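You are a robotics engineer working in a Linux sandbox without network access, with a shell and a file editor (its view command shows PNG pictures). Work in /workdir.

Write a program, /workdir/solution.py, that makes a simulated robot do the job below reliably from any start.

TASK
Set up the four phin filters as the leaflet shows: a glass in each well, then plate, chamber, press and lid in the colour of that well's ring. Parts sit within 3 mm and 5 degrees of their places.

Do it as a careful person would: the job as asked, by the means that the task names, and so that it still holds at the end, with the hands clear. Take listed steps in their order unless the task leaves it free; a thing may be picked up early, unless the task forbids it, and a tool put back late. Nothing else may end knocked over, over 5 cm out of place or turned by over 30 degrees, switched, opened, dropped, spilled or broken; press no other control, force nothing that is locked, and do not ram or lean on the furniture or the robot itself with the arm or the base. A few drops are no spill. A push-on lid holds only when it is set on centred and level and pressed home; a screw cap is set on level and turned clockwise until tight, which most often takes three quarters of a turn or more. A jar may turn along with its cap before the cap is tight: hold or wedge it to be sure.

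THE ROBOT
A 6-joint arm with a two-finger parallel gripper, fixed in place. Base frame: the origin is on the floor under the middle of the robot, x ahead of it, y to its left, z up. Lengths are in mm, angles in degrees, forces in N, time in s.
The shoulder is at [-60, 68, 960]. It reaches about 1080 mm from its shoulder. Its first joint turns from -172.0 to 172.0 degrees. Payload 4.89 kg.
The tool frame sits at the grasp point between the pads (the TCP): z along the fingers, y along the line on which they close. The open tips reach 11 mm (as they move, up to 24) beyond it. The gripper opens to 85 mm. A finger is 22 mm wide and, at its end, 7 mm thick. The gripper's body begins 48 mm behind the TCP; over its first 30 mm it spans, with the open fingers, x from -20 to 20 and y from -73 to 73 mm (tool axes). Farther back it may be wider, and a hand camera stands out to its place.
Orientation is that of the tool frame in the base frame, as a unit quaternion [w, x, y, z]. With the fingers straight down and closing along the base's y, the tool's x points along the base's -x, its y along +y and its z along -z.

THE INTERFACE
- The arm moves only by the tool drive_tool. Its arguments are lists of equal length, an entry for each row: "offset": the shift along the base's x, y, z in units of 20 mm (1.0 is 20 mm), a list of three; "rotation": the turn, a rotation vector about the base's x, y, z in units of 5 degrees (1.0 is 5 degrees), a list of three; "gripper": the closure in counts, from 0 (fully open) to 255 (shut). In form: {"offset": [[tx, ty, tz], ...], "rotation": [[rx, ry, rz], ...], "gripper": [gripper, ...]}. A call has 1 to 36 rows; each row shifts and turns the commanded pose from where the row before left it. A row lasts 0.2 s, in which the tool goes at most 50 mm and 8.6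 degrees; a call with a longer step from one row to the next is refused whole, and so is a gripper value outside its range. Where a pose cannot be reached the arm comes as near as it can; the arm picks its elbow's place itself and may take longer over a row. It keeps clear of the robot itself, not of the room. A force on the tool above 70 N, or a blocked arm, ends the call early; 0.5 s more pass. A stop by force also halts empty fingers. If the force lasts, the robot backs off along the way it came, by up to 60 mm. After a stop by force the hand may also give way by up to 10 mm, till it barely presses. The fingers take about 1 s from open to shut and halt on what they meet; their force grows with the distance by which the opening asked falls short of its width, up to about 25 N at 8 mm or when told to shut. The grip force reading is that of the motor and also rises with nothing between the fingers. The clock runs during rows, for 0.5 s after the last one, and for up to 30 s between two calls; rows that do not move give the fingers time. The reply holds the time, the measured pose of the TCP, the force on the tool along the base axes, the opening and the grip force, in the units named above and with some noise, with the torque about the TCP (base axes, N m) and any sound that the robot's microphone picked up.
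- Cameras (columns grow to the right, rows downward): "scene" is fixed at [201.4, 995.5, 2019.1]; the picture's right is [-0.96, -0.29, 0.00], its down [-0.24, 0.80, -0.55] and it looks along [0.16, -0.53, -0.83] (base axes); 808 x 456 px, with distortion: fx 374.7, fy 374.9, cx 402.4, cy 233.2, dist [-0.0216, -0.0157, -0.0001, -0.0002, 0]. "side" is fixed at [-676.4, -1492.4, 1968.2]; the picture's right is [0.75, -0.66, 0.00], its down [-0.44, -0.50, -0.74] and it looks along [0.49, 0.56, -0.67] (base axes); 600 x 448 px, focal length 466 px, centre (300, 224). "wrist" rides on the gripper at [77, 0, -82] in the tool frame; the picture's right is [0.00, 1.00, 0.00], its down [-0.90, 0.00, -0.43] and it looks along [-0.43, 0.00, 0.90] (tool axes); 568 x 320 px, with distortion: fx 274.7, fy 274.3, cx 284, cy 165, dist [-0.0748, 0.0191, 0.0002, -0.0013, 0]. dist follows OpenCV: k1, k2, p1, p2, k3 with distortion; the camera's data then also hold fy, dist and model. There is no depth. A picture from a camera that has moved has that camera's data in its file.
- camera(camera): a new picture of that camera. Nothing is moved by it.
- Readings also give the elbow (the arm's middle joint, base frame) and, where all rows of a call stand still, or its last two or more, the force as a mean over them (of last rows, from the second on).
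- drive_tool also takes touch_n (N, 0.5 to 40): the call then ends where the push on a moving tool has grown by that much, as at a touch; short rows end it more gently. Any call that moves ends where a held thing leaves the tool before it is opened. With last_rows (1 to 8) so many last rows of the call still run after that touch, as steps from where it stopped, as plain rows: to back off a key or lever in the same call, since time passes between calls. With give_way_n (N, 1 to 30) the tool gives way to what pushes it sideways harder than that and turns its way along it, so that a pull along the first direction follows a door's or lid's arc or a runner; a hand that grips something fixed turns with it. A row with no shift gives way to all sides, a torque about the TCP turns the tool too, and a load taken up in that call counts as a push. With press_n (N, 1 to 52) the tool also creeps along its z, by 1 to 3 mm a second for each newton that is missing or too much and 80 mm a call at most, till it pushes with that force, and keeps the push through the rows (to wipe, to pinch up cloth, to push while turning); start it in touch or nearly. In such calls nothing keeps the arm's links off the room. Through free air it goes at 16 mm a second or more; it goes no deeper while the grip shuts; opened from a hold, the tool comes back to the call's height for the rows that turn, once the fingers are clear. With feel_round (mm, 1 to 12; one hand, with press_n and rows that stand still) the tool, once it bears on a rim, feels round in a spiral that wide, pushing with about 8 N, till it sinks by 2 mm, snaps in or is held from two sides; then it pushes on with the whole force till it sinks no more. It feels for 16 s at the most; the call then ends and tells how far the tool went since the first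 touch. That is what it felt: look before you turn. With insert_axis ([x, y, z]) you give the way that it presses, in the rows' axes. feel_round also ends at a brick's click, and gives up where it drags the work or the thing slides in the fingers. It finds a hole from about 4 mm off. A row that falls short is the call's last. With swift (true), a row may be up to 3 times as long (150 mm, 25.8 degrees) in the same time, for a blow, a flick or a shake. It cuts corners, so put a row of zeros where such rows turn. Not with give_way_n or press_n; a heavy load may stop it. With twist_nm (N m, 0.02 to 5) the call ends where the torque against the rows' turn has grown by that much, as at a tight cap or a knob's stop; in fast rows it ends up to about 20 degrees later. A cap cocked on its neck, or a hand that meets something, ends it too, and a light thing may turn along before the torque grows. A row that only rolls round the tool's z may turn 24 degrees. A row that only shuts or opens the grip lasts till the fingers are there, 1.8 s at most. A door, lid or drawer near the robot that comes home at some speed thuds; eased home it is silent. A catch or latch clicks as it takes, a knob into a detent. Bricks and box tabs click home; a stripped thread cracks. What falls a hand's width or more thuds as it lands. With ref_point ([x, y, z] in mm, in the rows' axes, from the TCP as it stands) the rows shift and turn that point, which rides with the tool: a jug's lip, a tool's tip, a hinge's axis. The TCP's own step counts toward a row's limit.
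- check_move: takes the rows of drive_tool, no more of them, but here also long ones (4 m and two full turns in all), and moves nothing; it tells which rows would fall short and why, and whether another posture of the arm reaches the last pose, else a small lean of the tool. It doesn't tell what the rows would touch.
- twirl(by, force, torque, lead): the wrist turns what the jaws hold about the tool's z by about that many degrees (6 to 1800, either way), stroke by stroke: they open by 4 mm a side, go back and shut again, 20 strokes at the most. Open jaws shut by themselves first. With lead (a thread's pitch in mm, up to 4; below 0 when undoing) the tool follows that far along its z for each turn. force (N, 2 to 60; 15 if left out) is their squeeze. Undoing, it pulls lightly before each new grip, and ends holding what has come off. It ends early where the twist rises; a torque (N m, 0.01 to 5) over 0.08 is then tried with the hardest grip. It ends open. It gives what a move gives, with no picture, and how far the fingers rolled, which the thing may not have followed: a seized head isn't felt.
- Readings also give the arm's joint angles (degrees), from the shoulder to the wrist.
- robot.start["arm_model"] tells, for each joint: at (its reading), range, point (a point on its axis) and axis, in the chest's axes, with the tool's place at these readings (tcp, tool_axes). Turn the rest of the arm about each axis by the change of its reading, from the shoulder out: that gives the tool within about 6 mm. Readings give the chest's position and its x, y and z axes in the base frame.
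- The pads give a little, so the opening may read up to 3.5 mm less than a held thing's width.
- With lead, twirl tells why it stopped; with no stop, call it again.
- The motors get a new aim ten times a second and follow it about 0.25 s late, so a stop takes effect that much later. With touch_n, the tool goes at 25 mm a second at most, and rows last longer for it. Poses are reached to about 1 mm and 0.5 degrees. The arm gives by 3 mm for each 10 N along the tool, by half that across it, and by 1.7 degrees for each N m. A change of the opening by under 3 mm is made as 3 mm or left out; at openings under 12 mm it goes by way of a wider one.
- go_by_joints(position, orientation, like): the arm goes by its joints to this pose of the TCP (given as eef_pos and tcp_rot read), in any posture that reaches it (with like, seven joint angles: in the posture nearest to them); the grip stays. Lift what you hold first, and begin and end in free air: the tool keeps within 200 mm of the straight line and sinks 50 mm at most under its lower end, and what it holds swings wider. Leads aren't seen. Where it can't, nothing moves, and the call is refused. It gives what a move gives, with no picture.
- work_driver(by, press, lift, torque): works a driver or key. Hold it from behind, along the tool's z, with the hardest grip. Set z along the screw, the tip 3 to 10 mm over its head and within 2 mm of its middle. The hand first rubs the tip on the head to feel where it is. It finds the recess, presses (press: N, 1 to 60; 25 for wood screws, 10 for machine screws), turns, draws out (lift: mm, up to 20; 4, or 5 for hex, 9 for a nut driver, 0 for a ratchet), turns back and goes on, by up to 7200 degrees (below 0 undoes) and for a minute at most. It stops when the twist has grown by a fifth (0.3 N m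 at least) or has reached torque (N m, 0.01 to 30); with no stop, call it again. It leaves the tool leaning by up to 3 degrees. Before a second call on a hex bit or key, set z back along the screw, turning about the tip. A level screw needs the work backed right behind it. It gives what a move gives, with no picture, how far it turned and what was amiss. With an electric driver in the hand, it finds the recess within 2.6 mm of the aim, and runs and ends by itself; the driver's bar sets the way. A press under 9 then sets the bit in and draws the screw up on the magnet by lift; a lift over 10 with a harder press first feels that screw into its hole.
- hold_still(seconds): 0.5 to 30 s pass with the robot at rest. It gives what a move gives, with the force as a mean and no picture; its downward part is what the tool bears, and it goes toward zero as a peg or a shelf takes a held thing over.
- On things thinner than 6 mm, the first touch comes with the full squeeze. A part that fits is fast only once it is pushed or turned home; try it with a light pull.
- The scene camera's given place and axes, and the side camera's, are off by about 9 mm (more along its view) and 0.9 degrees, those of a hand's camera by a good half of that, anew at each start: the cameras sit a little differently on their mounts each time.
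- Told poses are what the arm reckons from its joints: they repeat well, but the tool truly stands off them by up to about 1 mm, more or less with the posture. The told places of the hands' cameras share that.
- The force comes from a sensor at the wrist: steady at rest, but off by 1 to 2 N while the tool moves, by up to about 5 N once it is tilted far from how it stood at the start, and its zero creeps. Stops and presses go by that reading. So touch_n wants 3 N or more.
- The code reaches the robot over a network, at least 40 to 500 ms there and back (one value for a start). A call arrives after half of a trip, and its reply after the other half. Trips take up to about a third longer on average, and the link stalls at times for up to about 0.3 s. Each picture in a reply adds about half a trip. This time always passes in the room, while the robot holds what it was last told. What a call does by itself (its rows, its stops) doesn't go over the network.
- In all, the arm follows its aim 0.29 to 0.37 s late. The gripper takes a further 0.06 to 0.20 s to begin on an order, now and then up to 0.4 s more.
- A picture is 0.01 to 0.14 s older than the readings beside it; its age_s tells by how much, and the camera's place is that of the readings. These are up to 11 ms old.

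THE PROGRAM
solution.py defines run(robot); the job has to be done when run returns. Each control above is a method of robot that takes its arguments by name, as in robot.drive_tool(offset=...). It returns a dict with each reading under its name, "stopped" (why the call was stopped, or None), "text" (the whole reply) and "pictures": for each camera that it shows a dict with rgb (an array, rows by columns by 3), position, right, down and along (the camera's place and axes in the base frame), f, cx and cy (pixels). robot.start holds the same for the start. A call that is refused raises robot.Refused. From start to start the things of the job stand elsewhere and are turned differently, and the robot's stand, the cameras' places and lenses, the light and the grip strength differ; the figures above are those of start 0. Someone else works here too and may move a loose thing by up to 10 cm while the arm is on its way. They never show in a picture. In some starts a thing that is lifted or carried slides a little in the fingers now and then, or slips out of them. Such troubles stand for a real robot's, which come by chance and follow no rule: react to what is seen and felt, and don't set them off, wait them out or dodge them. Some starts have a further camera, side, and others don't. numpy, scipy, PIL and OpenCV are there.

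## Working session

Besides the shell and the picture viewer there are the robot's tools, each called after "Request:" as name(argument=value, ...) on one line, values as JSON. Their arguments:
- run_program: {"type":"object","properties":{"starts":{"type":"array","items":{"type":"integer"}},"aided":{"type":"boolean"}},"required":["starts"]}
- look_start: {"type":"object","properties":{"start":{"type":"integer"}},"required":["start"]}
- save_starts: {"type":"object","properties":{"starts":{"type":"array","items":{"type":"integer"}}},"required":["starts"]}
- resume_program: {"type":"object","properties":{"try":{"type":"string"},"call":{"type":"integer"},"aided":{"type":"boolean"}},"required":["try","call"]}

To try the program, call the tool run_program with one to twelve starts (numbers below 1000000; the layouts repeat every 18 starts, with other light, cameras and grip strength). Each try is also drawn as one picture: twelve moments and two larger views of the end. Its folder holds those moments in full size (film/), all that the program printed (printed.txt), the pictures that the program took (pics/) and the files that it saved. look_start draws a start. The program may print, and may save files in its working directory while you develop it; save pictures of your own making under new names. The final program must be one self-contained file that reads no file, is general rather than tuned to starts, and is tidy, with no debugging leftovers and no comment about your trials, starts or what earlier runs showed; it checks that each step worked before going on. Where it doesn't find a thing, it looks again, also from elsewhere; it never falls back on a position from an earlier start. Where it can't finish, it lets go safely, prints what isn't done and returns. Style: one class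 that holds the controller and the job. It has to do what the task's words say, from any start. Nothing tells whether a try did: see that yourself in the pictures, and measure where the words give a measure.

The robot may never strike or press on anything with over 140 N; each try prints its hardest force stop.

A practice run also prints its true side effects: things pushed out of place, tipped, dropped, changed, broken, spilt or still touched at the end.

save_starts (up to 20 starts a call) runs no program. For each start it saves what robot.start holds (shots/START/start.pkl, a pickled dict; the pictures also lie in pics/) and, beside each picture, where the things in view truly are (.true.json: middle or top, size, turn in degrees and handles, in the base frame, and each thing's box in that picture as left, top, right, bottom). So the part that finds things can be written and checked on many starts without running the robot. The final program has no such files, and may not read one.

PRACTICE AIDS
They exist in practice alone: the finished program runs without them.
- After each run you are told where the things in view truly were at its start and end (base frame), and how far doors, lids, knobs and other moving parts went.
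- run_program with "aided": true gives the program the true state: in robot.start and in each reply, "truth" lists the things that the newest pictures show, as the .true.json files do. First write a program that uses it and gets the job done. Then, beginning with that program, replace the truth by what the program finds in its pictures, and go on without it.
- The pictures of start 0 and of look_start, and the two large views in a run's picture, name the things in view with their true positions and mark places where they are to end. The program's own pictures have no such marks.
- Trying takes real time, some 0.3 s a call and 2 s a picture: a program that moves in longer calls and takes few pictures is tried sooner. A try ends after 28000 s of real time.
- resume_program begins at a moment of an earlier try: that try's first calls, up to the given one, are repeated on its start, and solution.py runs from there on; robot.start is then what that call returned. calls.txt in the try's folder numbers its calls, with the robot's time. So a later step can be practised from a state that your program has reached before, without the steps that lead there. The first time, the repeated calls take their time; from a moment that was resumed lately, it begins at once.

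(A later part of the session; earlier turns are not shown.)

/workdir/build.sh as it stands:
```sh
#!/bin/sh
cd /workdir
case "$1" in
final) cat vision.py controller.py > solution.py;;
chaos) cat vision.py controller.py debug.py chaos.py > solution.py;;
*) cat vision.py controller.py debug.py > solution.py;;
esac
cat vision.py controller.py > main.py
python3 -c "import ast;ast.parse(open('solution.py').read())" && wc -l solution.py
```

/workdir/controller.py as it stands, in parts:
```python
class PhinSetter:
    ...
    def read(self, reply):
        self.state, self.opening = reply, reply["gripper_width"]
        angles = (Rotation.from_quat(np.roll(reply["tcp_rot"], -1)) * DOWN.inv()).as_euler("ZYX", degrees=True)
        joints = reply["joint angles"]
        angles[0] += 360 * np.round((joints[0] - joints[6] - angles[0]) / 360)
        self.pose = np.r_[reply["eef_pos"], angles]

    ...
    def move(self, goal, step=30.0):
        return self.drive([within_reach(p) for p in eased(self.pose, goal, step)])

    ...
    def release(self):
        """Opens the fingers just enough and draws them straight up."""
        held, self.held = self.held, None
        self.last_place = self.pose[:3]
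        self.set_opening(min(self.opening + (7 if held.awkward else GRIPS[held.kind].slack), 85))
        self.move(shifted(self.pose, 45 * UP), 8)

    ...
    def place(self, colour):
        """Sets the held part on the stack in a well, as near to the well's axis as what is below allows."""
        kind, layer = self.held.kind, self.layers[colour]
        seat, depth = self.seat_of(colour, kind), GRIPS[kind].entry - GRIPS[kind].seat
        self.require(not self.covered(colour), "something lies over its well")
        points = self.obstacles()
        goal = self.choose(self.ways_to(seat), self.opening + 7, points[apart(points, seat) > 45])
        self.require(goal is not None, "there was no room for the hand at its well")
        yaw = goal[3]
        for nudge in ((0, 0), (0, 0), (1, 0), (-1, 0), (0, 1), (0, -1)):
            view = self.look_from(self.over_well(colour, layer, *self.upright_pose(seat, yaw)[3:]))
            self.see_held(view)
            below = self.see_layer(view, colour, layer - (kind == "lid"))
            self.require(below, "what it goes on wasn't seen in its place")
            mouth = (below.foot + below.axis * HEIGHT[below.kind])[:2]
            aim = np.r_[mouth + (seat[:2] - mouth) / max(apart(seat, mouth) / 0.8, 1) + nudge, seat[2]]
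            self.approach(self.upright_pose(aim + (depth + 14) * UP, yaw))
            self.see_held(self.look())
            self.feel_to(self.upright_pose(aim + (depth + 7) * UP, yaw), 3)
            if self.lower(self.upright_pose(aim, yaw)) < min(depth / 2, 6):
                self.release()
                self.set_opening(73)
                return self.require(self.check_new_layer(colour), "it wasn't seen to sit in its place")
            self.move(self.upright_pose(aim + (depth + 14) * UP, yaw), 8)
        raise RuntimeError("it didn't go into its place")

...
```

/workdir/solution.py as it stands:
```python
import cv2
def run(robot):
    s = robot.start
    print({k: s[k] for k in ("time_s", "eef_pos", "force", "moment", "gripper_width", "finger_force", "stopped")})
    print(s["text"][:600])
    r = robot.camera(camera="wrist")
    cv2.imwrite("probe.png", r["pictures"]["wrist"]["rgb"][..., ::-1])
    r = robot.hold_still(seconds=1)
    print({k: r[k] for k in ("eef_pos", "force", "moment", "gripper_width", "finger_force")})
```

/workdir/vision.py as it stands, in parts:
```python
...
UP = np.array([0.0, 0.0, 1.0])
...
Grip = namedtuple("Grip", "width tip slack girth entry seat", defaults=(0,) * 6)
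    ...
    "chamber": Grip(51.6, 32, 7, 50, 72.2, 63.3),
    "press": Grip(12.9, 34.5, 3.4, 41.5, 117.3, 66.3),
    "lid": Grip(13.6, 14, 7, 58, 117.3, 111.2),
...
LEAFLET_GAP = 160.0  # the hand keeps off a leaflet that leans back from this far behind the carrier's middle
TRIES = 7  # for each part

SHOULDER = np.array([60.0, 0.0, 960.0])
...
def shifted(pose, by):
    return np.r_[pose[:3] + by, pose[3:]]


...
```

Request:
resume_program(try="024_start421", call=369, aided=true)

```text
start 421: the program ran to its end; ended at 859 s after 2 calls; force stops 0; side effects: phin chamber red is still touched; picture: runs/025_start421/film.png
truly, at the start (base frame, mm): phin carrier middle [598.0, 432.0, 743.0], turned -89.0 degrees; phin glass middle [650.0, 242.0, 772.0], turned -81.0 degrees; red phin plate middle [663.0, 750.0, 743.0], turned -90.0 degrees; red phin chamber middle [519.0, 121.0, 761.0], turned -81.0 degrees; red phin press middle [590.0, 600.0, 755.0], turned -90.0 degrees; red phin lid middle [442.0, 798.0, 746.0], turned -90.0 degrees; phin glass middle [665.0, 145.0, 772.0], turned -81.0 degrees; gold phin plate middle [663.0, 650.0, 743.0], turned -90.0 degrees; gold phin chamber middle [584.0, 182.0, 761.0], turned -81.0 degrees; gold phin press middle [590.0, 700.0, 755.0], turned -90.0 degrees; gold phin lid middle [454.0, 61.0, 746.0], turned -81.0 degrees; phin glass middle [681.0, 48.0, 772.0], turned -81.0 degrees; blue phin plate middle [517.0, 650.0, 743.0], turned -90.0 degrees; blue phin chamber middle [535.0, 25.0, 761.0], turned -81.0 degrees; blue phin press middle [442.0, 700.0, 755.0], turned -90.0 degrees; blue phin lid middle [438.0, 158.0, 746.0], turned -81.0 degrees
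truly, at the end (base frame, mm): phin carrier middle [598.0, 432.0, 743.0], turned -89.0 degrees; phin glass middle [650.0, 380.0, 780.0], turned -83.0 degrees; red phin plate middle [649.0, 485.0, 819.0], turned -60.0 degrees; red phin chamber middle [649.0, 485.0, 846.0], turned -51.0 degrees; red phin press middle [649.0, 486.0, 843.0], turned -69.0 degrees; red phin lid middle [442.0, 798.0, 746.0], turned -90.0 degrees; phin glass middle [649.0, 485.0, 780.0], turned -81.0 degrees; gold phin plate middle [650.0, 380.0, 819.0], turned -106.0 degrees; gold phin chamber middle [650.0, 380.0, 846.0], turned -68.0 degrees; gold phin press middle [590.0, 700.0, 755.0], turned -90.0 degrees; gold phin lid middle [454.0, 61.0, 746.0], turned -81.0 degrees; phin glass middle [545.0, 483.0, 780.0], turned -35.0 degrees; blue phin plate middle [545.0, 483.0, 819.0], turned -95.0 degrees; blue phin chamber middle [545.0, 483.0, 846.0], turned -36.0 degrees; blue phin press middle [442.0, 700.0, 755.0], turned -90.0 degrees; blue phin lid middle [438.0, 158.0, 746.0], turned -81.0 degrees
{'time_s': 856.6, 'eef_pos': [649.4, 485.6, 880.4], 'force': [-0.5, 0.7, -0.1], 'moment': [-0.1, -0.05, 0.03], 'gripper_width': 16.7, 'finger_force': 0.0, 'stopped': None}
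time_s: 856.6
eef_pos: [649.4, 485.6, 880.4]
tcp_rot: [0.003, -0.339, 0.941, 0.001]
force: [-0.5, 0.7, -0.1]
mean force: [-0.47, 0.54, -0.11]
moment: [-0.1, -0.05, 0.03]
gripper_width: 16.7
finger_force: 0.0
joint angles: [29.4, 42.7, 0.0, 69.8, 112.9, 90.0, -10.3]
elbow: [308.0, 148.0, 1272.0]
joints allow a turn about the tool's z of: [180.0, -160.0]
chest position: [-0.1, -0.1, 960.0]
chest axes: [[1.0, 0.0, 0.0], [0.0, 1.0, 0.0], [0.0, 0.0, 1.0]]
{'eef_pos': [649.4, 485.6, 880.4], 'force': [-0.4, 0.5, -0.4], 'moment': [-0.06, -0.02, 0.03], 'gripper_width': 16.7, 'finger_force': 0.2}
```

Request:
resume_program(try="024_start421", call=370, aided=false)

```text
start 421: the program ran to its end; ended at 862 s after 2 calls; force stops 0; side effects: phin chamber red is still touched; picture: runs/026_start421/film.png
truly, at the start (base frame, mm): phin carrier middle [598.0, 432.0, 743.0], turned -89.0 degrees; phin glass middle [650.0, 242.0, 772.0], turned -81.0 degrees; red phin plate middle [663.0, 750.0, 743.0], turned -90.0 degrees; red phin chamber middle [519.0, 121.0, 761.0], turned -81.0 degrees; red phin press middle [590.0, 600.0, 755.0], turned -90.0 degrees; red phin lid middle [442.0, 798.0, 746.0], turned -90.0 degrees; phin glass middle [665.0, 145.0, 772.0], turned -81.0 degrees; gold phin plate middle [663.0, 650.0, 743.0], turned -90.0 degrees; gold phin chamber middle [584.0, 182.0, 761.0], turned -81.0 degrees; gold phin press middle [590.0, 700.0, 755.0], turned -90.0 degrees; gold phin lid middle [454.0, 61.0, 746.0], turned -81.0 degrees; phin glass middle [681.0, 48.0, 772.0], turned -81.0 degrees; blue phin plate middle [517.0, 650.0, 743.0], turned -90.0 degrees; blue phin chamber middle [535.0, 25.0, 761.0], turned -81.0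 degrees; blue phin press middle [442.0, 700.0, 755.0], turned -90.0 degrees; blue phin lid middle [438.0, 158.0, 746.0], turned -81.0 degrees
truly, at the end (base frame, mm): phin carrier middle [598.0, 432.0, 743.0], turned -89.0 degrees; phin glass middle [650.0, 380.0, 780.0], turned -83.0 degrees; red phin plate middle [649.0, 485.0, 819.0], turned -60.0 degrees; red phin chamber middle [649.0, 485.0, 890.0], turned -51.0 degrees; red phin press middle [649.0, 486.0, 887.0], turned -69.0 degrees; red phin lid middle [442.0, 798.0, 746.0], turned -90.0 degrees; phin glass middle [649.0, 485.0, 780.0], turned -81.0 degrees; gold phin plate middle [650.0, 380.0, 819.0], turned -106.0 degrees; gold phin chamber middle [650.0, 380.0, 846.0], turned -68.0 degrees; gold phin press middle [590.0, 700.0, 755.0], turned -90.0 degrees; gold phin lid middle [454.0, 61.0, 746.0], turned -81.0 degrees; phin glass middle [545.0, 483.0, 780.0], turned -35.0 degrees; blue phin plate middle [545.0, 483.0, 819.0], turned -95.0 degrees; blue phin chamber middle [545.0, 483.0, 846.0], turned -36.0 degrees; blue phin press middle [442.0, 700.0, 755.0], turned -90.0 degrees; blue phin lid middle [438.0, 158.0, 746.0], turned -81.0 degrees
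{'time_s': 859.2, 'eef_pos': [649.3, 485.6, 924.9], 'force': [-0.6, 0.4, -1.1], 'moment': [-0.07, -0.07, -0.01], 'gripper_width': 16.7, 'finger_force': 0.1, 'stopped': None}
time_s: 859.2
eef_pos: [649.3, 485.6, 924.9]
tcp_rot: [0.003, -0.339, 0.941, 0.001]
force: [-0.6, 0.4, -1.1]
moment: [-0.07, -0.07, -0.01]
gripper_width: 16.7
finger_force: 0.1
joint angles: [29.4, 40.5, 0.0, 66.8, 107.7, 90.0, -10.3]
elbow: [297.0, 140.8, 1283.0]
joints allow a turn about the tool's z of: [180.0, -160.0]
chest position: [-0.1, -0.1, 960.0]
chest axes: [[1.0, 0.0, 0.0], [0.0, 1.0, 0.0], [0.0, 0.0, 1.0]]
{'eef_pos': [649.2, 485.6, 924.8], 'force': [-0.5, 0.3, -1.1], 'moment': [-0.05, -0.04, -0.01], 'gripper_width': 16.7, 'finger_force': 0.1}
```

```bash
cd /workdir && cat > probe.py <<'E'
def run(robot):
    def go(w, dz=0):
        c = max(0, min(255, round(3 * (85.2 - w))))
        n = 3 if dz else 1
        t = go.t
        r = robot.drive_tool(offset=[[0, 0, dz / 20]] + [[0, 0, 0]] * (n - 1), rotation=[[0, 0, 0]] * n, gripper=[c] * n)
        go.t = r["time_s"]
        return "%s>%.1f(z%.1f F%.1f g%.1f %.1fs)" % (w, r["gripper_width"], r["eef_pos"][2], r["force"][2], r["finger_force"], go.t - t)
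    s = robot.start; go.t = s["time_s"]
    print(s["eef_pos"], s["gripper_width"], s["force"])
    for w in (13.3, 13.9, 14.5, 15.2, 15.9):
        print(go(w), go(0))
    for k in range(4):
        print(go(15.9), go(15.9, 2 * k) if k else "", go(22), go(15.9), go(15.9, -2 * k) if k else "", go(0))
E
cp probe.py solution.py; grep -h "lower miss" runs/020_*/log.txt | awk '$NF<15 {print $NF}' | sort | uniq -c | tr '\n' ';'
```

```text
      3 12.4;      1 12.5;      9 12.7;     25 12.8;     19 12.9;      1 13.5;      8 13.6;     16 13.7;      5 13.9;     10 14.0;      9 14.1;
```

Request:
resume_program(try="024_start421", call=368, aided=false)

```text
start 421: the program ran to its end; ended at 904 s after 32 calls; force stops 0; side effects: phin press red is still touched; picture: runs/027_start421/film.png
truly, at the start (base frame, mm): phin carrier middle [598.0, 432.0, 743.0], turned -89.0 degrees; phin glass middle [650.0, 242.0, 772.0], turned -81.0 degrees; red phin plate middle [663.0, 750.0, 743.0], turned -90.0 degrees; red phin chamber middle [519.0, 121.0, 761.0], turned -81.0 degrees; red phin press middle [590.0, 600.0, 755.0], turned -90.0 degrees; red phin lid middle [442.0, 798.0, 746.0], turned -90.0 degrees; phin glass middle [665.0, 145.0, 772.0], turned -81.0 degrees; gold phin plate middle [663.0, 650.0, 743.0], turned -90.0 degrees; gold phin chamber middle [584.0, 182.0, 761.0], turned -81.0 degrees; gold phin press middle [590.0, 700.0, 755.0], turned -90.0 degrees; gold phin lid middle [454.0, 61.0, 746.0], turned -81.0 degrees; phin glass middle [681.0, 48.0, 772.0], turned -81.0 degrees; blue phin plate middle [517.0, 650.0, 743.0], turned -90.0 degrees; blue phin chamber middle [535.0, 25.0, 761.0], turned -81.0 degrees; blue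 phin press middle [442.0, 700.0, 755.0], turned -90.0 degrees; blue phin lid middle [438.0, 158.0, 746.0], turned -81.0 degrees
truly, at the end (base frame, mm): phin carrier middle [598.0, 432.0, 743.0], turned -89.0 degrees; phin glass middle [650.0, 380.0, 780.0], turned -83.0 degrees; red phin plate middle [649.0, 485.0, 819.0], turned -60.0 degrees; red phin chamber middle [650.0, 485.0, 846.0], turned -50.0 degrees; red phin press middle [650.0, 485.0, 843.0], turned -68.0 degrees; red phin lid middle [442.0, 798.0, 746.0], turned -90.0 degrees; phin glass middle [649.0, 485.0, 780.0], turned -81.0 degrees; gold phin plate middle [650.0, 380.0, 819.0], turned -106.0 degrees; gold phin chamber middle [650.0, 380.0, 846.0], turned -68.0 degrees; gold phin press middle [590.0, 700.0, 755.0], turned -90.0 degrees; gold phin lid middle [454.0, 61.0, 746.0], turned -81.0 degrees; phin glass middle [545.0, 483.0, 780.0], turned -35.0 degrees; blue phin plate middle [545.0, 483.0, 819.0], turned -95.0 degrees; blue phin chamber middle [545.0, 483.0, 846.0], turned -36.0 degrees; blue phin press middle [442.0, 700.0, 755.0], turned -90.0 degrees; blue phin lid middle [438.0, 158.0, 746.0], turned -81.0 degrees
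[649.5, 485.7, 880.5] 12.8 [-0.4, 0.7, 0.4]
13.3>12.8(z880.5 F0.2 g1.5 1.7s) 0>12.8(z880.6 F-0.1 g34.9 1.6s)
13.9>12.8(z880.7 F-0.1 g0.1 1.7s) 0>12.8(z880.7 F-0.1 g43.4 1.5s)
14.5>14.3(z880.7 F-0.4 g0.1 1.7s) 0>12.8(z880.7 F-0.1 g43.1 1.6s)
15.2>15.2(z880.7 F-0.1 g0.0 1.7s) 0>12.8(z880.6 F-0.1 g42.7 1.6s)
15.9>15.2(z880.6 F-0.2 g0.0 1.9s) 0>12.8(z880.6 F-0.1 g43.2 1.5s)
15.9>15.2(z880.6 F-0.2 g0.1 1.9s)  22>21.1(z880.6 F0.1 g0.0 1.4s) 15.9>14.7(z880.6 F-0.1 g0.0 1.3s)  0>12.8(z880.6 F-0.1 g42.3 1.6s)
15.9>15.2(z880.6 F0.2 g0.0 1.9s) 15.9>15.2(z882.5 F-0.9 g0.0 1.5s) 22>21.1(z882.5 F-0.7 g0.0 1.4s) 15.9>15.2(z882.5 F-0.8 g0.0 1.5s) 15.9>15.2(z880.6 F-0.1 g0.1 1.5s) 0>12.8(z880.6 F-0.2 g42.7 1.6s)
15.9>15.2(z880.6 F-0.1 g0.0 1.3s) 15.9>15.2(z884.0 F-0.7 g0.1 1.5s) 22>21.1(z885.0 F-0.4 g0.1 1.6s) 15.9>15.2(z884.1 F-0.6 g0.1 1.3s) 15.9>15.2(z880.6 F-0.3 g0.1 1.6s) 0>12.8(z880.7 F-0.2 g42.7 1.5s)
15.9>15.2(z880.7 F-0.4 g0.1 1.4s) 15.9>15.2(z886.4 F-0.5 g0.1 1.5s) 22>21.1(z886.4 F-0.6 g0.0 1.3s) 15.9>15.2(z886.4 F-0.6 g0.1 1.4s) 15.9>15.2(z880.6 F-0.3 g0.1 1.5s) 0>12.8(z880.6 F-0.3 g42.5 1.5s)
```

```bash
cd /workdir && cat > probe.py <<'E'
def run(robot):
    def go(w, dz=0):
        c = max(0, min(255, round(3 * (85.2 - w))))
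        n = 4 if dz else 1
        rows = [[0, 0, dz / 40]] * 2 + [[0, 0, 0]] * 2 if dz else [[0, 0, 0]]
        return robot.drive_tool(offset=rows, rotation=[[0, 0, 0]] * n, gripper=[c] * n)
    def z():
        T = robot.camera(camera="wrist")["truth"]
        return [round(t["centre"][2], 1) for t in T if "red" in t["name"] and ("chamber" in t["name"] or "press" in t["name"])]
    for up in (0, 2):
        out = []
        for w in (14.5, 14.9, 15.2, 15.5, 15.9, 16.2, 16.5, 17.2, 17.9, 18.9):
            if up: go(0, up)
            o = go(w)["gripper_width"]
            go(w, 6); h = z(); go(w, -6 - up); go(0)
            out.append("%s>%.1f %s" % (w, o, h))
        print(up, *out)
    go(14.9); go(14.9, 40)
E
cp probe.py solution.py
```

```text
(no output)
```

Request:
resume_program(try="024_start421", call=368, aided=true)

```text
start 421: the program ran to its end; ended at 1021 s after 112 calls; force stops 0; side effects: none; picture: runs/028_start421/film.png
truly, at the start (base frame, mm): phin carrier middle [598.0, 432.0, 743.0], turned -89.0 degrees; phin glass middle [650.0, 242.0, 772.0], turned -81.0 degrees; red phin plate middle [663.0, 750.0, 743.0], turned -90.0 degrees; red phin chamber middle [519.0, 121.0, 761.0], turned -81.0 degrees; red phin press middle [590.0, 600.0, 755.0], turned -90.0 degrees; red phin lid middle [442.0, 798.0, 746.0], turned -90.0 degrees; phin glass middle [665.0, 145.0, 772.0], turned -81.0 degrees; gold phin plate middle [663.0, 650.0, 743.0], turned -90.0 degrees; gold phin chamber middle [584.0, 182.0, 761.0], turned -81.0 degrees; gold phin press middle [590.0, 700.0, 755.0], turned -90.0 degrees; gold phin lid middle [454.0, 61.0, 746.0], turned -81.0 degrees; phin glass middle [681.0, 48.0, 772.0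], turned -81.0 degrees; blue phin plate middle [517.0, 650.0, 743.0], turned -90.0 degrees; blue phin chamber middle [535.0, 25.0, 761.0], turned -81.0 degrees; blue phin press middle [442.0, 700.0, 755.0], turned -90.0 degrees; blue phin lid middle [438.0, 158.0, 746.0], turned -81.0 degrees
truly, at the end (base frame, mm): phin carrier middle [598.0, 432.0, 743.0], turned -89.0 degrees; phin glass middle [650.0, 380.0, 780.0], turned -83.0 degrees; red phin plate middle [650.0, 485.0, 819.0], turned -61.0 degrees; red phin chamber middle [650.0, 485.0, 846.0], turned -51.0 degrees; red phin press middle [650.0, 485.0, 843.0], turned -65.0 degrees; red phin lid middle [442.0, 798.0, 746.0], turned -90.0 degrees; phin glass middle [649.0, 485.0, 780.0], turned -81.0 degrees; gold phin plate middle [650.0, 380.0, 819.0], turned -106.0 degrees; gold phin chamber middle [650.0, 380.0, 846.0], turned -68.0 degrees; gold phin press middle [590.0, 700.0, 755.0], turned -90.0 degrees; gold phin lid middle [454.0, 61.0, 746.0], turned -81.0 degrees; phin glass middle [545.0, 483.0, 780.0], turned -35.0 degrees; blue phin plate middle [545.0, 483.0, 819.0], turned -95.0 degrees; blue phin chamber middle [545.0, 483.0, 846.0], turned -36.0 degrees; blue phin press middle [442.0, 700.0, 755.0], turned -90.0 degrees; blue phin lid middle [438.0, 158.0, 746.0], turned -81.0 degrees
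0 14.5>14.3 [846.0, 843.0] 14.9>13.2 [846.0, 843.0] 15.2>15.2 [846.0, 843.0] 15.5>15.2 [846.0, 843.0] 15.9>14.1 [846.0, 843.0] 16.2>16.5 [846.0, 843.0] 16.5>16.5 [846.0, 843.0] 17.2>17.2 [852.0, 849.0] 17.9>17.2 [852.0, 849.0] 18.9>17.6 [852.0, 849.0]
2 14.5>14.3 [846.0, 843.0] 14.9>14.3 [846.0, 843.0] 15.2>15.2 [846.0, 843.0] 15.5>15.2 [846.0, 843.0] 15.9>16.7 [846.0, 843.0] 16.2>16.5 [846.0, 843.0] 16.5>16.5 [846.0, 843.0] 17.2>17.2 [846.0, 843.0] 17.9>17.2 [846.0, 843.0] 18.9>17.6 [851.0, 848.0]
```

```bash
cd /workdir && python3 - <<'E'
v=open('vision.py').read(); c=open('controller.py').read()
def rep(s,a,b):
    assert s.count(a)==1,a
    return s.replace(a,b)
v=rep(v,'"press": Grip(12.9, 34.5, 3.4,','"press": Grip(12.9, 34.5, 2.3,')
v=rep(v,'TRIES = 7  # for each part\n','PRESS_RELEASE = 60.5  # TCP over a press\'s seat; any lower, the opening fingers may wedge in the chamber\nTRIES = 7  # for each part\n')
c=rep(c,'''< min(depth / 2, 6):
                self.release()
''','''< min(depth / 2, 6):
                if kind == "press":
                    self.move(shifted(self.pose, max(seat[2] + PRESS_RELEASE - self.pose[2], 0) * UP))
                self.release()
''')
open('vision.py','w').write(v); open('controller.py','w').write(c)
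E
./build.sh final && awk 'length>120' solution.py; diff final_024.py solution.py; cp solution.py final_029.py; md5sum solution.py
```

```text
1295 solution.py
78c78
<     "press": Grip(12.9, 34.5, 3.4, 41.5, 117.3, 66.3),
---
>     "press": Grip(12.9, 34.5, 2.3, 41.5, 117.3, 66.3),
89a90
> PRESS_RELEASE = 60.5  # TCP over a press's seat; any lower, the opening fingers may wedge in the chamber
1217a1219,1220
>                 if kind == "press":
>                     self.move(shifted(self.pose, max(seat[2] + PRESS_RELEASE - self.pose[2], 0) * UP))
3e11060e35dc33c5c7165ca1a743f8da  solution.py
```

Request:
run_program(starts=[511,512,513,514,515,516,517,518,519,520,521,522], aided=false)

```text
start 511: the program ran to its end; ended at 1307 s after 548 calls; force stops 0; side effects: none; picture: runs/029_start511/film.png
truly, at the start (base frame, mm): phin carrier middle [598.0, 432.0, 743.0], turned -89.0 degrees; phin glass middle [650.0, 242.0, 772.0], turned -81.0 degrees; red phin plate middle [663.0, 750.0, 743.0], turned -90.0 degrees; red phin chamber middle [519.0, 121.0, 761.0], turned -81.0 degrees; red phin press middle [590.0, 600.0, 755.0], turned -90.0 degrees; red phin lid middle [442.0, 798.0, 746.0], turned -90.0 degrees; phin glass middle [665.0, 145.0, 772.0], turned -81.0 degrees; gold phin plate middle [663.0, 650.0, 743.0], turned -90.0 degrees; gold phin chamber middle [584.0, 182.0, 761.0], turned -81.0 degrees; gold phin press middle [590.0, 700.0, 755.0], turned -90.0 degrees; gold phin lid middle [454.0, 61.0, 746.0], turned -81.0 degrees; phin glass middle [681.0, 48.0, 772.0], turned -81.0 degrees; blue phin plate middle [517.0, 650.0, 743.0], turned -90.0 degrees; blue phin chamber middle [535.0, 25.0, 761.0], turned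 -81.0 degrees; blue phin press middle [442.0, 700.0, 755.0], turned -90.0 degrees; blue phin lid middle [438.0, 158.0, 746.0], turned -81.0 degrees
truly, at the end (base frame, mm): phin carrier middle [598.0, 432.0, 743.0], turned -89.0 degrees; phin glass middle [545.0, 484.0, 780.0], turned -76.0 degrees; red phin plate middle [649.0, 485.0, 819.0], turned -60.0 degrees; red phin chamber middle [649.0, 485.0, 846.0], turned -51.0 degrees; red phin press middle [649.0, 485.0, 843.0], turned -67.0 degrees; red phin lid middle [649.0, 485.0, 879.0], turned -111.0 degrees; phin glass middle [649.0, 484.0, 780.0], turned -82.0 degrees; gold phin plate middle [651.0, 380.0, 819.0], turned -107.0 degrees; gold phin chamber middle [650.0, 380.0, 846.0], turned -69.0 degrees; gold phin press middle [649.0, 380.0, 843.0], turned -103.0 degrees; gold phin lid middle [649.0, 380.0, 879.0], turned -54.0 degrees; phin glass middle [546.0, 379.0, 780.0], turned -42.0 degrees; blue phin plate middle [545.0, 484.0, 819.0], turned -106.0 degrees; blue phin chamber middle [545.0, 484.0, 846.0], turned -36.0 degrees; blue phin press middle [545.0, 483.0, 843.0], turned -105.0 degrees; blue phin lid middle [545.0, 483.0, 879.0], turned -56.0 degrees

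start 512: the program ran to its end; ended at 1059 s after 518 calls; force stops 0; side effects: none; picture: runs/029_start512/film.png
truly, at the start (base frame, mm): phin carrier middle [540.0, 510.0, 743.0], turned 7.0 degrees; phin glass middle [617.0, 328.0, 772.0], turned -90.0 degrees; red phin plate middle [618.0, 833.0, 743.0], turned -95.0 degrees; red phin chamber middle [469.0, 230.0, 761.0], turned -90.0 degrees; red phin press middle [533.0, 689.0, 755.0], turned -95.0 degrees; red phin lid middle [401.0, 898.0, 746.0], turned -95.0 degrees; phin glass middle [617.0, 230.0, 772.0], turned -90.0 degrees; gold phin plate middle [610.0, 733.0, 743.0], turned -95.0 degrees; gold phin chamber middle [543.0, 279.0, 761.0], turned -90.0 degrees; gold phin press middle [541.0, 789.0, 755.0], turned -95.0 degrees; gold phin lid middle [395.0, 181.0, 746.0], turned -90.0 degrees; phin glass middle [617.0, 132.0, 772.0], turned -90.0 degrees; blue phin plate middle [465.0, 744.0, 743.0], turned -95.0 degrees; blue phin chamber middle [469.0, 132.0, 761.0], turned -90.0 degrees; blue phin press middle [394.0, 800.0, 755.0], turned -95.0 degrees; blue phin lid middle [395.0, 279.0, 746.0], turned -90.0 degrees
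truly, at the end (base frame, mm): phin carrier middle [540.0, 510.0, 743.0], turned 7.0 degrees; phin glass middle [598.0, 465.0, 780.0], turned -82.0 degrees; red phin plate middle [482.0, 555.0, 819.0], turned -102.0 degrees; red phin chamber middle [482.0, 555.0, 846.0], turned -67.0 degrees; red phin press middle [482.0, 555.0, 843.0], turned -74.0 degrees; red phin lid middle [482.0, 555.0, 879.0], turned -132.0 degrees; phin glass middle [585.0, 568.0, 780.0], turned -73.0 degrees; gold phin plate middle [585.0, 568.0, 819.0], turned -97.0 degrees; gold phin chamber middle [585.0, 568.0, 846.0], turned -71.0 degrees; gold phin press middle [585.0, 569.0, 843.0], turned -106.0 degrees; gold phin lid middle [585.0, 567.0, 879.0], turned -73.0 degrees; phin glass middle [482.0, 554.0, 780.0], turned -47.0 degrees; blue phin plate middle [494.0, 452.0, 819.0], turned -109.0 degrees; blue phin chamber middle [495.0, 451.0, 846.0], turned -58.0 degrees; blue phin press middle [495.0, 452.0, 843.0], turned -119.0 degrees; blue phin lid middle [494.0, 451.0, 879.0], turned -85.0 degrees

start 513: the program ran to its end; ended at 1088 s after 527 calls; force stops 0; side effects: none; picture: runs/029_start513/film.png
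truly, at the start (base frame, mm): phin carrier middle [577.0, 461.0, 743.0], turned 174.0 degrees; phin glass middle [656.0, 283.0, 772.0], turned -90.0 degrees; red phin plate middle [661.0, 788.0, 743.0], turned -96.0 degrees; red phin chamber middle [508.0, 186.0, 761.0], turned -90.0 degrees; red phin press middle [572.0, 647.0, 755.0], turned -96.0 degrees; red phin lid middle [446.0, 860.0, 746.0], turned -96.0 degrees; phin glass middle [656.0, 185.0, 772.0], turned -90.0 degrees; gold phin plate middle [650.0, 689.0, 743.0], turned -96.0 degrees; gold phin chamber middle [582.0, 234.0, 761.0], turned -90.0 degrees; gold phin press middle [583.0, 746.0, 755.0], turned -96.0 degrees; gold phin lid middle [434.0, 137.0, 746.0], turned -90.0 degrees; phin glass middle [656.0, 87.0, 772.0], turned -90.0 degrees; blue phin plate middle [505.0, 704.0, 743.0], turned -96.0 degrees; blue phin chamber middle [508.0, 88.0, 761.0], turned -90.0 degrees; blue phin press middle [436.0, 762.0, 755.0], turned -96.0 degrees; blue phin lid middle [434.0, 235.0, 746.0], turned -90.0 degrees
truly, at the end (base frame, mm): phin carrier middle [577.0, 461.0, 743.0], turned 174.0 degrees; phin glass middle [531.0, 518.0, 780.0], turned -72.0 degrees; red phin plate middle [624.0, 404.0, 819.0], turned -120.0 degrees; red phin chamber middle [624.0, 404.0, 846.0], turned -74.0 degrees; red phin press middle [624.0, 404.0, 843.0], turned -78.0 degrees; red phin lid middle [624.0, 404.0, 879.0], turned -130.0 degrees; phin glass middle [635.0, 508.0, 780.0], turned -79.0 degrees; gold phin plate middle [520.0, 414.0, 819.0], turned -104.0 degrees; gold phin chamber middle [521.0, 414.0, 846.0], turned -68.0 degrees; gold phin press middle [520.0, 414.0, 843.0], turned -117.0 degrees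; gold phin lid middle [520.0, 414.0, 879.0], turned -68.0 degrees; phin glass middle [624.0, 405.0, 780.0], turned -65.0 degrees; blue phin plate middle [634.0, 508.0, 819.0], turned -115.0 degrees; blue phin chamber middle [634.0, 508.0, 846.0], turned -59.0 degrees; blue phin press middle [634.0, 507.0, 843.0], turned -118.0 degrees; blue phin lid middle [634.0, 507.0, 879.0], turned -79.0 degrees

start 514: the program ran to its end; ended at 981 s after 485 calls; force stops 0; side effects: none; picture: runs/029_start514/film.png
truly, at the start (base frame, mm): phin carrier middle [507.0, 421.0, 743.0], turned -86.0 degrees; phin glass middle [605.0, 228.0, 772.0], turned -93.0 degrees; red phin plate middle [595.0, 754.0, 743.0], turned -86.0 degrees; red phin chamber middle [452.0, 139.0, 761.0], turned -93.0 degrees; red phin press middle [531.0, 600.0, 755.0], turned -86.0 degrees; red phin lid middle [371.0, 788.0, 746.0], turned -86.0 degrees; phin glass middle [599.0, 130.0, 772.0], turned -93.0 degrees; gold phin plate middle [601.0, 654.0, 743.0], turned -86.0 degrees; gold phin chamber middle [528.0, 183.0, 761.0], turned -93.0 degrees; gold phin press middle [525.0, 700.0, 755.0], turned -86.0 degrees; gold phin lid middle [375.0, 94.0, 746.0], turned -93.0 degrees; phin glass middle [594.0, 32.0, 772.0], turned -93.0 degrees; blue phin plate middle [455.0, 645.0, 743.0], turned -86.0 degrees; blue phin chamber middle [446.0, 41.0, 761.0], turned -93.0 degrees; blue phin press middle [377.0, 690.0, 755.0], turned -86.0 degrees; blue phin lid middle [381.0, 192.0, 746.0], turned -93.0 degrees
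truly, at the end (base frame, mm): phin carrier middle [507.0, 421.0, 743.0], turned -86.0 degrees; phin glass middle [451.0, 469.0, 780.0], turned -73.0 degrees; red phin plate middle [555.0, 477.0, 819.0], turned -92.0 degrees; red phin chamber middle [555.0, 477.0, 846.0], turned -69.0 degrees; red phin press middle [555.0, 478.0, 843.0], turned -62.0 degrees; red phin lid middle [555.0, 477.0, 879.0], turned -113.0 degrees; phin glass middle [555.0, 477.0, 780.0], turned -79.0 degrees; gold phin plate middle [563.0, 373.0, 819.0], turned -99.0 degrees; gold phin chamber middle [563.0, 373.0, 846.0], turned -77.0 degrees; gold phin press middle [562.0, 373.0, 843.0], turned -107.0 degrees; gold phin lid middle [562.0, 373.0, 879.0], turned -76.0 degrees; phin glass middle [458.0, 365.0, 780.0], turned -51.0 degrees; blue phin plate middle [451.0, 469.0, 819.0], turned -96.0 degrees; blue phin chamber middle [451.0, 469.0, 846.0], turned -53.0 degrees; blue phin lid middle [451.0, 469.0, 879.0], turned -73.0 degrees; phin glass middle [563.0, 373.0, 780.0], turned -70.0 degrees

start 515: the program ran to its end; ended at 1091 s after 500 calls; force stops 0; side effects: none; picture: runs/029_start515/film.png
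truly, at the start (base frame, mm): phin carrier middle [650.0, 399.0, 743.0], turned -88.0 degrees; phin glass middle [695.0, 229.0, 772.0], turned -88.0 degrees; red phin plate middle [704.0, 752.0, 743.0], turned -87.0 degrees; red phin chamber middle [551.0, 125.0, 761.0], turned -88.0 degrees; red phin press middle [639.0, 599.0, 755.0], turned -87.0 degrees; red phin lid middle [481.0, 789.0, 746.0], turned -87.0 degrees; phin glass middle [699.0, 131.0, 772.0], turned -88.0 degrees; gold phin plate middle [709.0, 652.0, 743.0], turned -87.0 degrees; gold phin chamber middle [623.0, 177.0, 761.0], turned -88.0 degrees; gold phin press middle [634.0, 699.0, 755.0], turned -87.0 degrees; gold phin lid middle [479.0, 73.0, 746.0], turned -88.0 degrees; phin glass middle [703.0, 33.0, 772.0], turned -88.0 degrees; blue phin plate middle [563.0, 645.0, 743.0], turned -87.0 degrees; blue phin chamber middle [555.0, 27.0, 761.0], turned -88.0 degrees; blue phin press middle [486.0, 692.0, 755.0], turned -87.0 degrees; blue phin lid middle [475.0, 171.0, 746.0], turned -88.0 degrees
truly, at the end (base frame, mm): phin carrier middle [650.0, 399.0, 743.0], turned -88.0 degrees; phin glass middle [596.0, 450.0, 780.0], turned -88.0 degrees; red phin plate middle [699.0, 453.0, 819.0], turned -102.0 degrees; red phin chamber middle [700.0, 454.0, 846.0], turned -62.0 degrees; red phin press middle [700.0, 455.0, 843.0], turned -93.0 degrees; red phin lid middle [699.0, 453.0, 879.0], turned -111.0 degrees; phin glass middle [700.0, 452.0, 780.0], turned -82.0 degrees; gold phin plate middle [703.0, 349.0, 819.0], turned -109.0 degrees; gold phin chamber middle [703.0, 349.0, 846.0], turned -73.0 degrees; gold phin press middle [702.0, 349.0, 843.0], turned -108.0 degrees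; gold phin lid middle [703.0, 348.0, 879.0], turned -72.0 degrees; phin glass middle [600.0, 345.0, 780.0], turned -55.0 degrees; blue phin plate middle [596.0, 449.0, 819.0], turned -97.0 degrees; blue phin chamber middle [595.0, 449.0, 846.0], turned -43.0 degrees; blue phin press middle [595.0, 450.0, 843.0], turned -106.0 degrees; blue phin lid middle [595.0, 449.0, 879.0], turned -68.0 degrees

start 516: the program ran to its end; ended at 1099 s after 521 calls; force stops 0; side effects: none; picture: runs/029_start516/film.png
truly, at the start (base frame, mm): phin carrier middle [603.0, 419.0, 743.0], turned -7.0 degrees; phin glass middle [719.0, 235.0, 772.0], turned -92.0 degrees; red phin plate middle [711.0, 752.0, 743.0], turned -88.0 degrees; red phin chamber middle [567.0, 143.0, 761.0], turned -92.0 degrees; red phin press middle [642.0, 600.0, 755.0], turned -88.0 degrees; red phin lid middle [488.0, 793.0, 746.0], turned -88.0 degrees; phin glass middle [715.0, 137.0, 772.0], turned -92.0 degrees; gold phin plate middle [714.0, 652.0, 743.0], turned -88.0 degrees; gold phin chamber middle [643.0, 189.0, 761.0], turned -92.0 degrees; gold phin press middle [639.0, 700.0, 755.0], turned -88.0 degrees; gold phin lid middle [492.0, 96.0, 746.0], turned -92.0 degrees; phin glass middle [712.0, 39.0, 772.0], turned -92.0 degrees; blue phin plate middle [568.0, 648.0, 743.0], turned -88.0 degrees; blue phin chamber middle [564.0, 45.0, 761.0], turned -92.0 degrees; blue phin press middle [491.0, 695.0, 755.0], turned -88.0 degrees; blue phin lid middle [495.0, 194.0, 746.0], turned -92.0 degrees
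truly, at the end (base frame, mm): phin carrier middle [603.0, 419.0, 743.0], turned -7.0 degrees; phin glass middle [558.0, 476.0, 780.0], turned -99.0 degrees; red phin plate middle [558.0, 477.0, 819.0], turned -104.0 degrees; red phin chamber middle [558.0, 477.0, 846.0], turned -65.0 degrees; red phin press middle [559.0, 477.0, 843.0], turned -92.0 degrees; red phin lid middle [557.0, 476.0, 879.0], turned -105.0 degrees; phin glass middle [661.0, 465.0, 780.0], turned -85.0 degrees; gold phin plate middle [661.0, 464.0, 819.0], turned -91.0 degrees; gold phin chamber middle [661.0, 465.0, 846.0], turned -74.0 degrees; gold phin press middle [661.0, 465.0, 843.0], turned -98.0 degrees; gold phin lid middle [661.0, 465.0, 879.0], turned -64.0 degrees; phin glass middle [648.0, 361.0, 780.0], turned -58.0 degrees; blue phin plate middle [546.0, 373.0, 819.0], turned -99.0 degrees; blue phin chamber middle [546.0, 374.0, 846.0], turned -65.0 degrees; blue phin press middle [545.0, 374.0, 843.0], turned -98.0 degrees; blue phin lid middle [545.0, 373.0, 879.0], turned -74.0 degrees

start 517: the program ran to its end; ended at 1095 s after 520 calls; force stops 0; side effects: none; picture: runs/029_start517/film.png
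truly, at the start (base frame, mm): phin carrier middle [686.0, 366.0, 743.0], turned -172.0 degrees; phin glass middle [767.0, 178.0, 772.0], turned -90.0 degrees; red phin plate middle [758.0, 692.0, 743.0], turned -90.0 degrees; red phin chamber middle [619.0, 54.0, 761.0], turned 179.0 degrees; red phin press middle [685.0, 542.0, 755.0], turned -90.0 degrees; red phin lid middle [537.0, 740.0, 746.0], turned -90.0 degrees; phin glass middle [767.0, 80.0, 772.0], turned -90.0 degrees; gold phin plate middle [758.0, 592.0, 743.0], turned -90.0 degrees; gold phin chamber middle [693.0, 129.0, 761.0], turned -90.0 degrees; gold phin press middle [685.0, 642.0, 755.0], turned -90.0 degrees; gold phin lid middle [545.0, 31.0, 746.0], turned -90.0 degrees; phin glass middle [767.0, -18.0, 772.0], turned -90.0 degrees; blue phin plate middle [612.0, 592.0, 743.0], turned -90.0 degrees; blue phin chamber middle [619.0, -18.0, 761.0], turned -90.0 degrees; blue phin press middle [537.0, 642.0, 755.0], turned -90.0 degrees; blue phin lid middle [545.0, 129.0, 746.0], turned -90.0 degrees
truly, at the end (base frame, mm): phin carrier middle [686.0, 366.0, 743.0], turned -172.0 degrees; phin glass middle [627.0, 410.0, 780.0], turned -94.0 degrees; red phin plate middle [746.0, 321.0, 819.0], turned -126.0 degrees; red phin chamber middle [746.0, 321.0, 846.0], turned -166.0 degrees; red phin press middle [745.0, 321.0, 843.0], turned -82.0 degrees; red phin lid middle [746.0, 321.0, 879.0], turned -120.0 degrees; phin glass middle [730.0, 424.0, 780.0], turned -92.0 degrees; gold phin plate middle [643.0, 306.0, 819.0], turned -103.0 degrees; gold phin chamber middle [642.0, 306.0, 846.0], turned -74.0 degrees; gold phin press middle [642.0, 306.0, 843.0], turned -109.0 degrees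; gold phin lid middle [642.0, 307.0, 879.0], turned -62.0 degrees; phin glass middle [642.0, 306.0, 780.0], turned -62.0 degrees; blue phin plate middle [729.0, 424.0, 819.0], turned -107.0 degrees; blue phin chamber middle [730.0, 424.0, 846.0], turned -8.0 degrees; blue phin press middle [729.0, 423.0, 843.0], turned -105.0 degrees; blue phin lid middle [730.0, 424.0, 879.0], turned -75.0 degrees

start 518: the program ran to its end; ended at 1114 s after 565 calls; force stops 0; side effects: none; picture: runs/029_start518/film.png
truly, at the start (base frame, mm): phin carrier middle [589.0, 464.0, 743.0], turned -101.0 degrees; phin glass middle [667.0, 278.0, 772.0], turned -90.0 degrees; red phin plate middle [664.0, 798.0, 743.0], turned -93.0 degrees; red phin chamber middle [519.0, 180.0, 761.0], turned -90.0 degrees; red phin press middle [584.0, 652.0, 755.0], turned -93.0 degrees; red phin lid middle [445.0, 857.0, 746.0], turned -93.0 degrees; phin glass middle [667.0, 180.0, 772.0], turned -90.0 degrees; gold phin plate middle [659.0, 699.0, 743.0], turned -93.0 degrees; gold phin chamber middle [593.0, 229.0, 761.0], turned -90.0 degrees; gold phin press middle [588.0, 752.0, 755.0], turned -93.0 degrees; gold phin lid middle [445.0, 131.0, 746.0], turned -90.0 degrees; phin glass middle [667.0, 82.0, 772.0], turned -90.0 degrees; blue phin plate middle [513.0, 706.0, 743.0], turned -93.0 degrees; blue phin chamber middle [519.0, 82.0, 761.0], turned -90.0 degrees; blue phin press middle [441.0, 759.0, 755.0], turned -93.0 degrees; blue phin lid middle [445.0, 229.0, 746.0], turned -90.0 degrees
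truly, at the end (base frame, mm): phin carrier middle [589.0, 464.0, 743.0], turned -101.0 degrees; phin glass middle [630.0, 403.0, 780.0], turned -88.0 degrees; red phin plate middle [649.0, 506.0, 819.0], turned -113.0 degrees; red phin chamber middle [650.0, 506.0, 846.0], turned -70.0 degrees; red phin press middle [651.0, 506.0, 843.0], turned -83.0 degrees; red phin lid middle [649.0, 505.0, 879.0], turned -122.0 degrees; phin glass middle [649.0, 505.0, 780.0], turned -80.0 degrees; gold phin plate middle [630.0, 403.0, 819.0], turned -106.0 degrees; gold phin chamber middle [630.0, 403.0, 846.0], turned -75.0 degrees; gold phin press middle [630.0, 403.0, 843.0], turned -105.0 degrees; gold phin lid middle [630.0, 403.0, 879.0], turned -75.0 degrees; phin glass middle [527.0, 422.0, 780.0], turned -58.0 degrees; blue phin plate middle [547.0, 525.0, 819.0], turned -106.0 degrees; blue phin chamber middle [547.0, 525.0, 846.0], turned -53.0 degrees; blue phin press middle [546.0, 524.0, 843.0], turned -107.0 degrees; blue phin lid middle [547.0, 525.0, 879.0], turned -73.0 degrees

start 519: the program ran to its end; ended at 1285 s after 539 calls; force stops 0; side effects: none; picture: runs/029_start519/film.png
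truly, at the start (base frame, mm): phin carrier middle [618.0, 476.0, 743.0], turned -85.0 degrees; phin glass middle [657.0, 290.0, 772.0], turned -87.0 degrees; red phin plate middle [663.0, 800.0, 743.0], turned -90.0 degrees; red phin chamber middle [515.0, 185.0, 761.0], turned -87.0 degrees; red phin press middle [590.0, 650.0, 755.0], turned -90.0 degrees; red phin lid middle [442.0, 848.0, 746.0], turned -90.0 degrees; phin glass middle [663.0, 192.0, 772.0], turned -87.0 degrees; gold phin plate middle [663.0, 700.0, 743.0], turned -90.0 degrees; gold phin chamber middle [586.0, 237.0, 761.0], turned -87.0 degrees; gold phin press middle [590.0, 750.0, 755.0], turned -90.0 degrees; gold phin lid middle [443.0, 132.0, 746.0], turned -87.0 degrees; phin glass middle [668.0, 94.0, 772.0], turned -87.0 degrees; blue phin plate middle [517.0, 700.0, 743.0], turned -90.0 degrees; blue phin chamber middle [520.0, 87.0, 761.0], turned -87.0 degrees; blue phin press middle [442.0, 750.0, 755.0], turned -90.0 degrees; blue phin lid middle [438.0, 230.0, 746.0], turned -87.0 degrees
truly, at the end (base frame, mm): phin carrier middle [618.0, 476.0, 743.0], turned -85.0 degrees; phin glass middle [561.0, 523.0, 780.0], turned -82.0 degrees; red phin plate middle [665.0, 533.0, 819.0], turned -99.0 degrees; red phin chamber middle [665.0, 533.0, 846.0], turned -66.0 degrees; red phin press middle [665.0, 533.0, 843.0], turned -79.0 degrees; red phin lid middle [664.0, 532.0, 879.0], turned -119.0 degrees; phin glass middle [665.0, 533.0, 780.0], turned -76.0 degrees; gold phin plate middle [675.0, 429.0, 819.0], turned -5.0 degrees; gold phin chamber middle [675.0, 429.0, 846.0], turned -72.0 degrees; gold phin press middle [675.0, 429.0, 843.0], turned -102.0 degrees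; gold phin lid middle [675.0, 429.0, 879.0], turned -72.0 degrees; phin glass middle [571.0, 419.0, 780.0], turned -59.0 degrees; blue phin plate middle [561.0, 522.0, 819.0], turned -104.0 degrees; blue phin chamber middle [561.0, 522.0, 846.0], turned -54.0 degrees; blue phin press middle [561.0, 522.0, 843.0], turned -104.0 degrees; blue phin lid middle [561.0, 522.0, 879.0], turned -71.0 degrees

start 520: the program ran to its end; ended at 970 s after 499 calls; force stops 0; side effects: none; picture: runs/029_start520/film.png
truly, at the start (base frame, mm): phin carrier middle [632.0, 406.0, 743.0], turned -84.0 degrees; phin glass middle [650.0, 230.0, 772.0], turned -88.0 degrees; red phin plate middle [648.0, 748.0, 743.0], turned -87.0 degrees; red phin chamber middle [506.0, 127.0, 761.0], turned -88.0 degrees; red phin press middle [583.0, 595.0, 755.0], turned -87.0 degrees; red phin lid middle [425.0, 785.0, 746.0], turned -87.0 degrees; phin glass middle [654.0, 132.0, 772.0], turned -88.0 degrees; gold phin plate middle [653.0, 648.0, 743.0], turned -87.0 degrees; gold phin chamber middle [577.0, 157.0, 761.0], turned -16.0 degrees; gold phin press middle [578.0, 694.0, 755.0], turned -87.0 degrees; gold phin lid middle [433.0, 75.0, 746.0], turned -88.0 degrees; phin glass middle [657.0, 34.0, 772.0], turned -88.0 degrees; blue phin plate middle [507.0, 641.0, 743.0], turned -87.0 degrees; blue phin chamber middle [509.0, 29.0, 761.0], turned -88.0 degrees; blue phin press middle [430.0, 687.0, 755.0], turned -87.0 degrees; blue phin lid middle [430.0, 173.0, 746.0], turned -88.0 degrees
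truly, at the end (base frame, mm): phin carrier middle [632.0, 406.0, 743.0], turned -84.0 degrees; phin glass middle [575.0, 453.0, 780.0], turned -87.0 degrees; red phin plate middle [679.0, 463.0, 819.0], turned -100.0 degrees; red phin chamber middle [679.0, 463.0, 846.0], turned -72.0 degrees; red phin press middle [680.0, 463.0, 843.0], turned -94.0 degrees; red phin lid middle [679.0, 462.0, 879.0], turned -121.0 degrees; phin glass middle [679.0, 463.0, 780.0], turned -82.0 degrees; gold phin plate middle [689.0, 359.0, 819.0], turned -107.0 degrees; gold phin chamber middle [689.0, 360.0, 846.0], turned -6.0 degrees; gold phin press middle [689.0, 359.0, 843.0], turned -106.0 degrees; gold phin lid middle [689.0, 360.0, 879.0], turned -68.0 degrees; phin glass middle [585.0, 349.0, 780.0], turned -51.0 degrees; blue phin plate middle [576.0, 453.0, 819.0], turned -106.0 degrees; blue phin chamber middle [576.0, 453.0, 846.0], turned -46.0 degrees; blue phin press middle [575.0, 452.0, 843.0], turned -105.0 degrees; blue phin lid middle [575.0, 453.0, 879.0], turned -77.0 degrees

start 521: the program ran to its end; ended at 977 s after 499 calls; force stops 0; side effects: none; picture: runs/029_start521/film.png
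truly, at the start (base frame, mm): phin carrier middle [689.0, 434.0, 743.0], turned -92.0 degrees; phin glass middle [692.0, 237.0, 772.0], turned -87.0 degrees; red phin plate middle [711.0, 749.0, 743.0], turned -90.0 degrees; red phin chamber middle [549.0, 132.0, 761.0], turned -87.0 degrees; red phin press middle [637.0, 600.0, 755.0], turned -90.0 degrees; red phin lid middle [490.0, 799.0, 746.0], turned -90.0 degrees; phin glass middle [696.0, 139.0, 772.0], turned -87.0 degrees; gold phin plate middle [710.0, 649.0, 743.0], turned -90.0 degrees; gold phin chamber middle [620.0, 185.0, 761.0], turned -87.0 degrees; gold phin press middle [638.0, 700.0, 755.0], turned -90.0 degrees; gold phin lid middle [477.0, 80.0, 746.0], turned -87.0 degrees; phin glass middle [701.0, 41.0, 772.0], turned -87.0 degrees; blue phin plate middle [564.0, 650.0, 743.0], turned -90.0 degrees; blue phin chamber middle [553.0, 34.0, 761.0], turned -87.0 degrees; blue phin press middle [490.0, 701.0, 755.0], turned -90.0 degrees; blue phin lid middle [472.0, 178.0, 746.0], turned -87.0 degrees
truly, at the end (base frame, mm): phin carrier middle [689.0, 434.0, 743.0], turned -92.0 degrees; phin glass middle [638.0, 487.0, 780.0], turned -87.0 degrees; red phin plate middle [742.0, 484.0, 819.0], turned -106.0 degrees; red phin chamber middle [742.0, 484.0, 846.0], turned -72.0 degrees; red phin lid middle [742.0, 484.0, 879.0], turned -115.0 degrees; phin glass middle [742.0, 484.0, 780.0], turned -90.0 degrees; gold phin plate middle [739.0, 380.0, 819.0], turned -111.0 degrees; gold phin chamber middle [739.0, 380.0, 846.0], turned -78.0 degrees; gold phin lid middle [738.0, 380.0, 879.0], turned -68.0 degrees; phin glass middle [635.0, 383.0, 780.0], turned -54.0 degrees; blue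 phin plate middle [638.0, 487.0, 819.0], turned -100.0 degrees; blue phin chamber middle [639.0, 487.0, 846.0], turned -47.0 degrees; blue phin lid middle [638.0, 487.0, 879.0], turned -65.0 degrees; phin glass middle [739.0, 381.0, 780.0], turned -72.0 degrees; green phin plate middle [636.0, 383.0, 819.0], turned -117.0 degrees; green phin chamber middle [635.0, 383.0, 846.0], turned -84.0 degrees

start 522: the program ran to its end; ended at 1072 s after 522 calls; force stops 0; side effects: none; picture: runs/029_start522/film.png
truly, at the start (base frame, mm): phin carrier middle [516.0, 514.0, 743.0], turned 100.0 degrees; phin glass middle [618.0, 327.0, 772.0], turned -88.0 degrees; red phin plate middle [610.0, 844.0, 743.0], turned -90.0 degrees; red phin chamber middle [474.0, 224.0, 761.0], turned -88.0 degrees; red phin press middle [536.0, 695.0, 755.0], turned -90.0 degrees; red phin lid middle [389.0, 893.0, 746.0], turned -90.0 degrees; phin glass middle [622.0, 229.0, 772.0], turned -88.0 degrees; gold phin plate middle [609.0, 744.0, 743.0], turned -90.0 degrees; gold phin chamber middle [546.0, 275.0, 761.0], turned -88.0 degrees; gold phin press middle [537.0, 795.0, 755.0], turned -90.0 degrees; gold phin lid middle [402.0, 172.0, 746.0], turned -88.0 degrees; phin glass middle [625.0, 131.0, 772.0], turned -88.0 degrees; blue phin plate middle [463.0, 745.0, 743.0], turned -90.0 degrees; blue phin chamber middle [477.0, 126.0, 761.0], turned -88.0 degrees; blue phin press middle [389.0, 795.0, 755.0], turned -90.0 degrees; blue phin lid middle [398.0, 270.0, 746.0], turned -88.0 degrees
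truly, at the end (base frame, mm): phin carrier middle [516.0, 514.0, 743.0], turned 100.0 degrees; phin glass middle [455.0, 555.0, 780.0], turned -73.0 degrees; red phin plate middle [475.0, 453.0, 819.0], turned -108.0 degrees; red phin chamber middle [475.0, 454.0, 846.0], turned -71.0 degrees; red phin press middle [475.0, 454.0, 843.0], turned -72.0 degrees; red phin lid middle [475.0, 453.0, 879.0], turned -113.0 degrees; phin glass middle [559.0, 574.0, 780.0], turned -72.0 degrees; gold phin plate middle [455.0, 555.0, 819.0], turned -84.0 degrees; gold phin chamber middle [455.0, 556.0, 846.0], turned -63.0 degrees; gold phin press middle [455.0, 555.0, 843.0], turned -95.0 degrees; gold phin lid middle [455.0, 555.0, 879.0], turned -63.0 degrees; phin glass middle [576.0, 472.0, 780.0], turned -56.0 degrees; blue phin plate middle [577.0, 471.0, 819.0], turned -108.0 degrees; blue phin chamber middle [577.0, 472.0, 846.0], turned -65.0 degrees; blue phin press middle [577.0, 471.0, 843.0], turned -120.0 degrees; blue phin lid middle [576.0, 471.0, 879.0], turned -87.0 degrees
```

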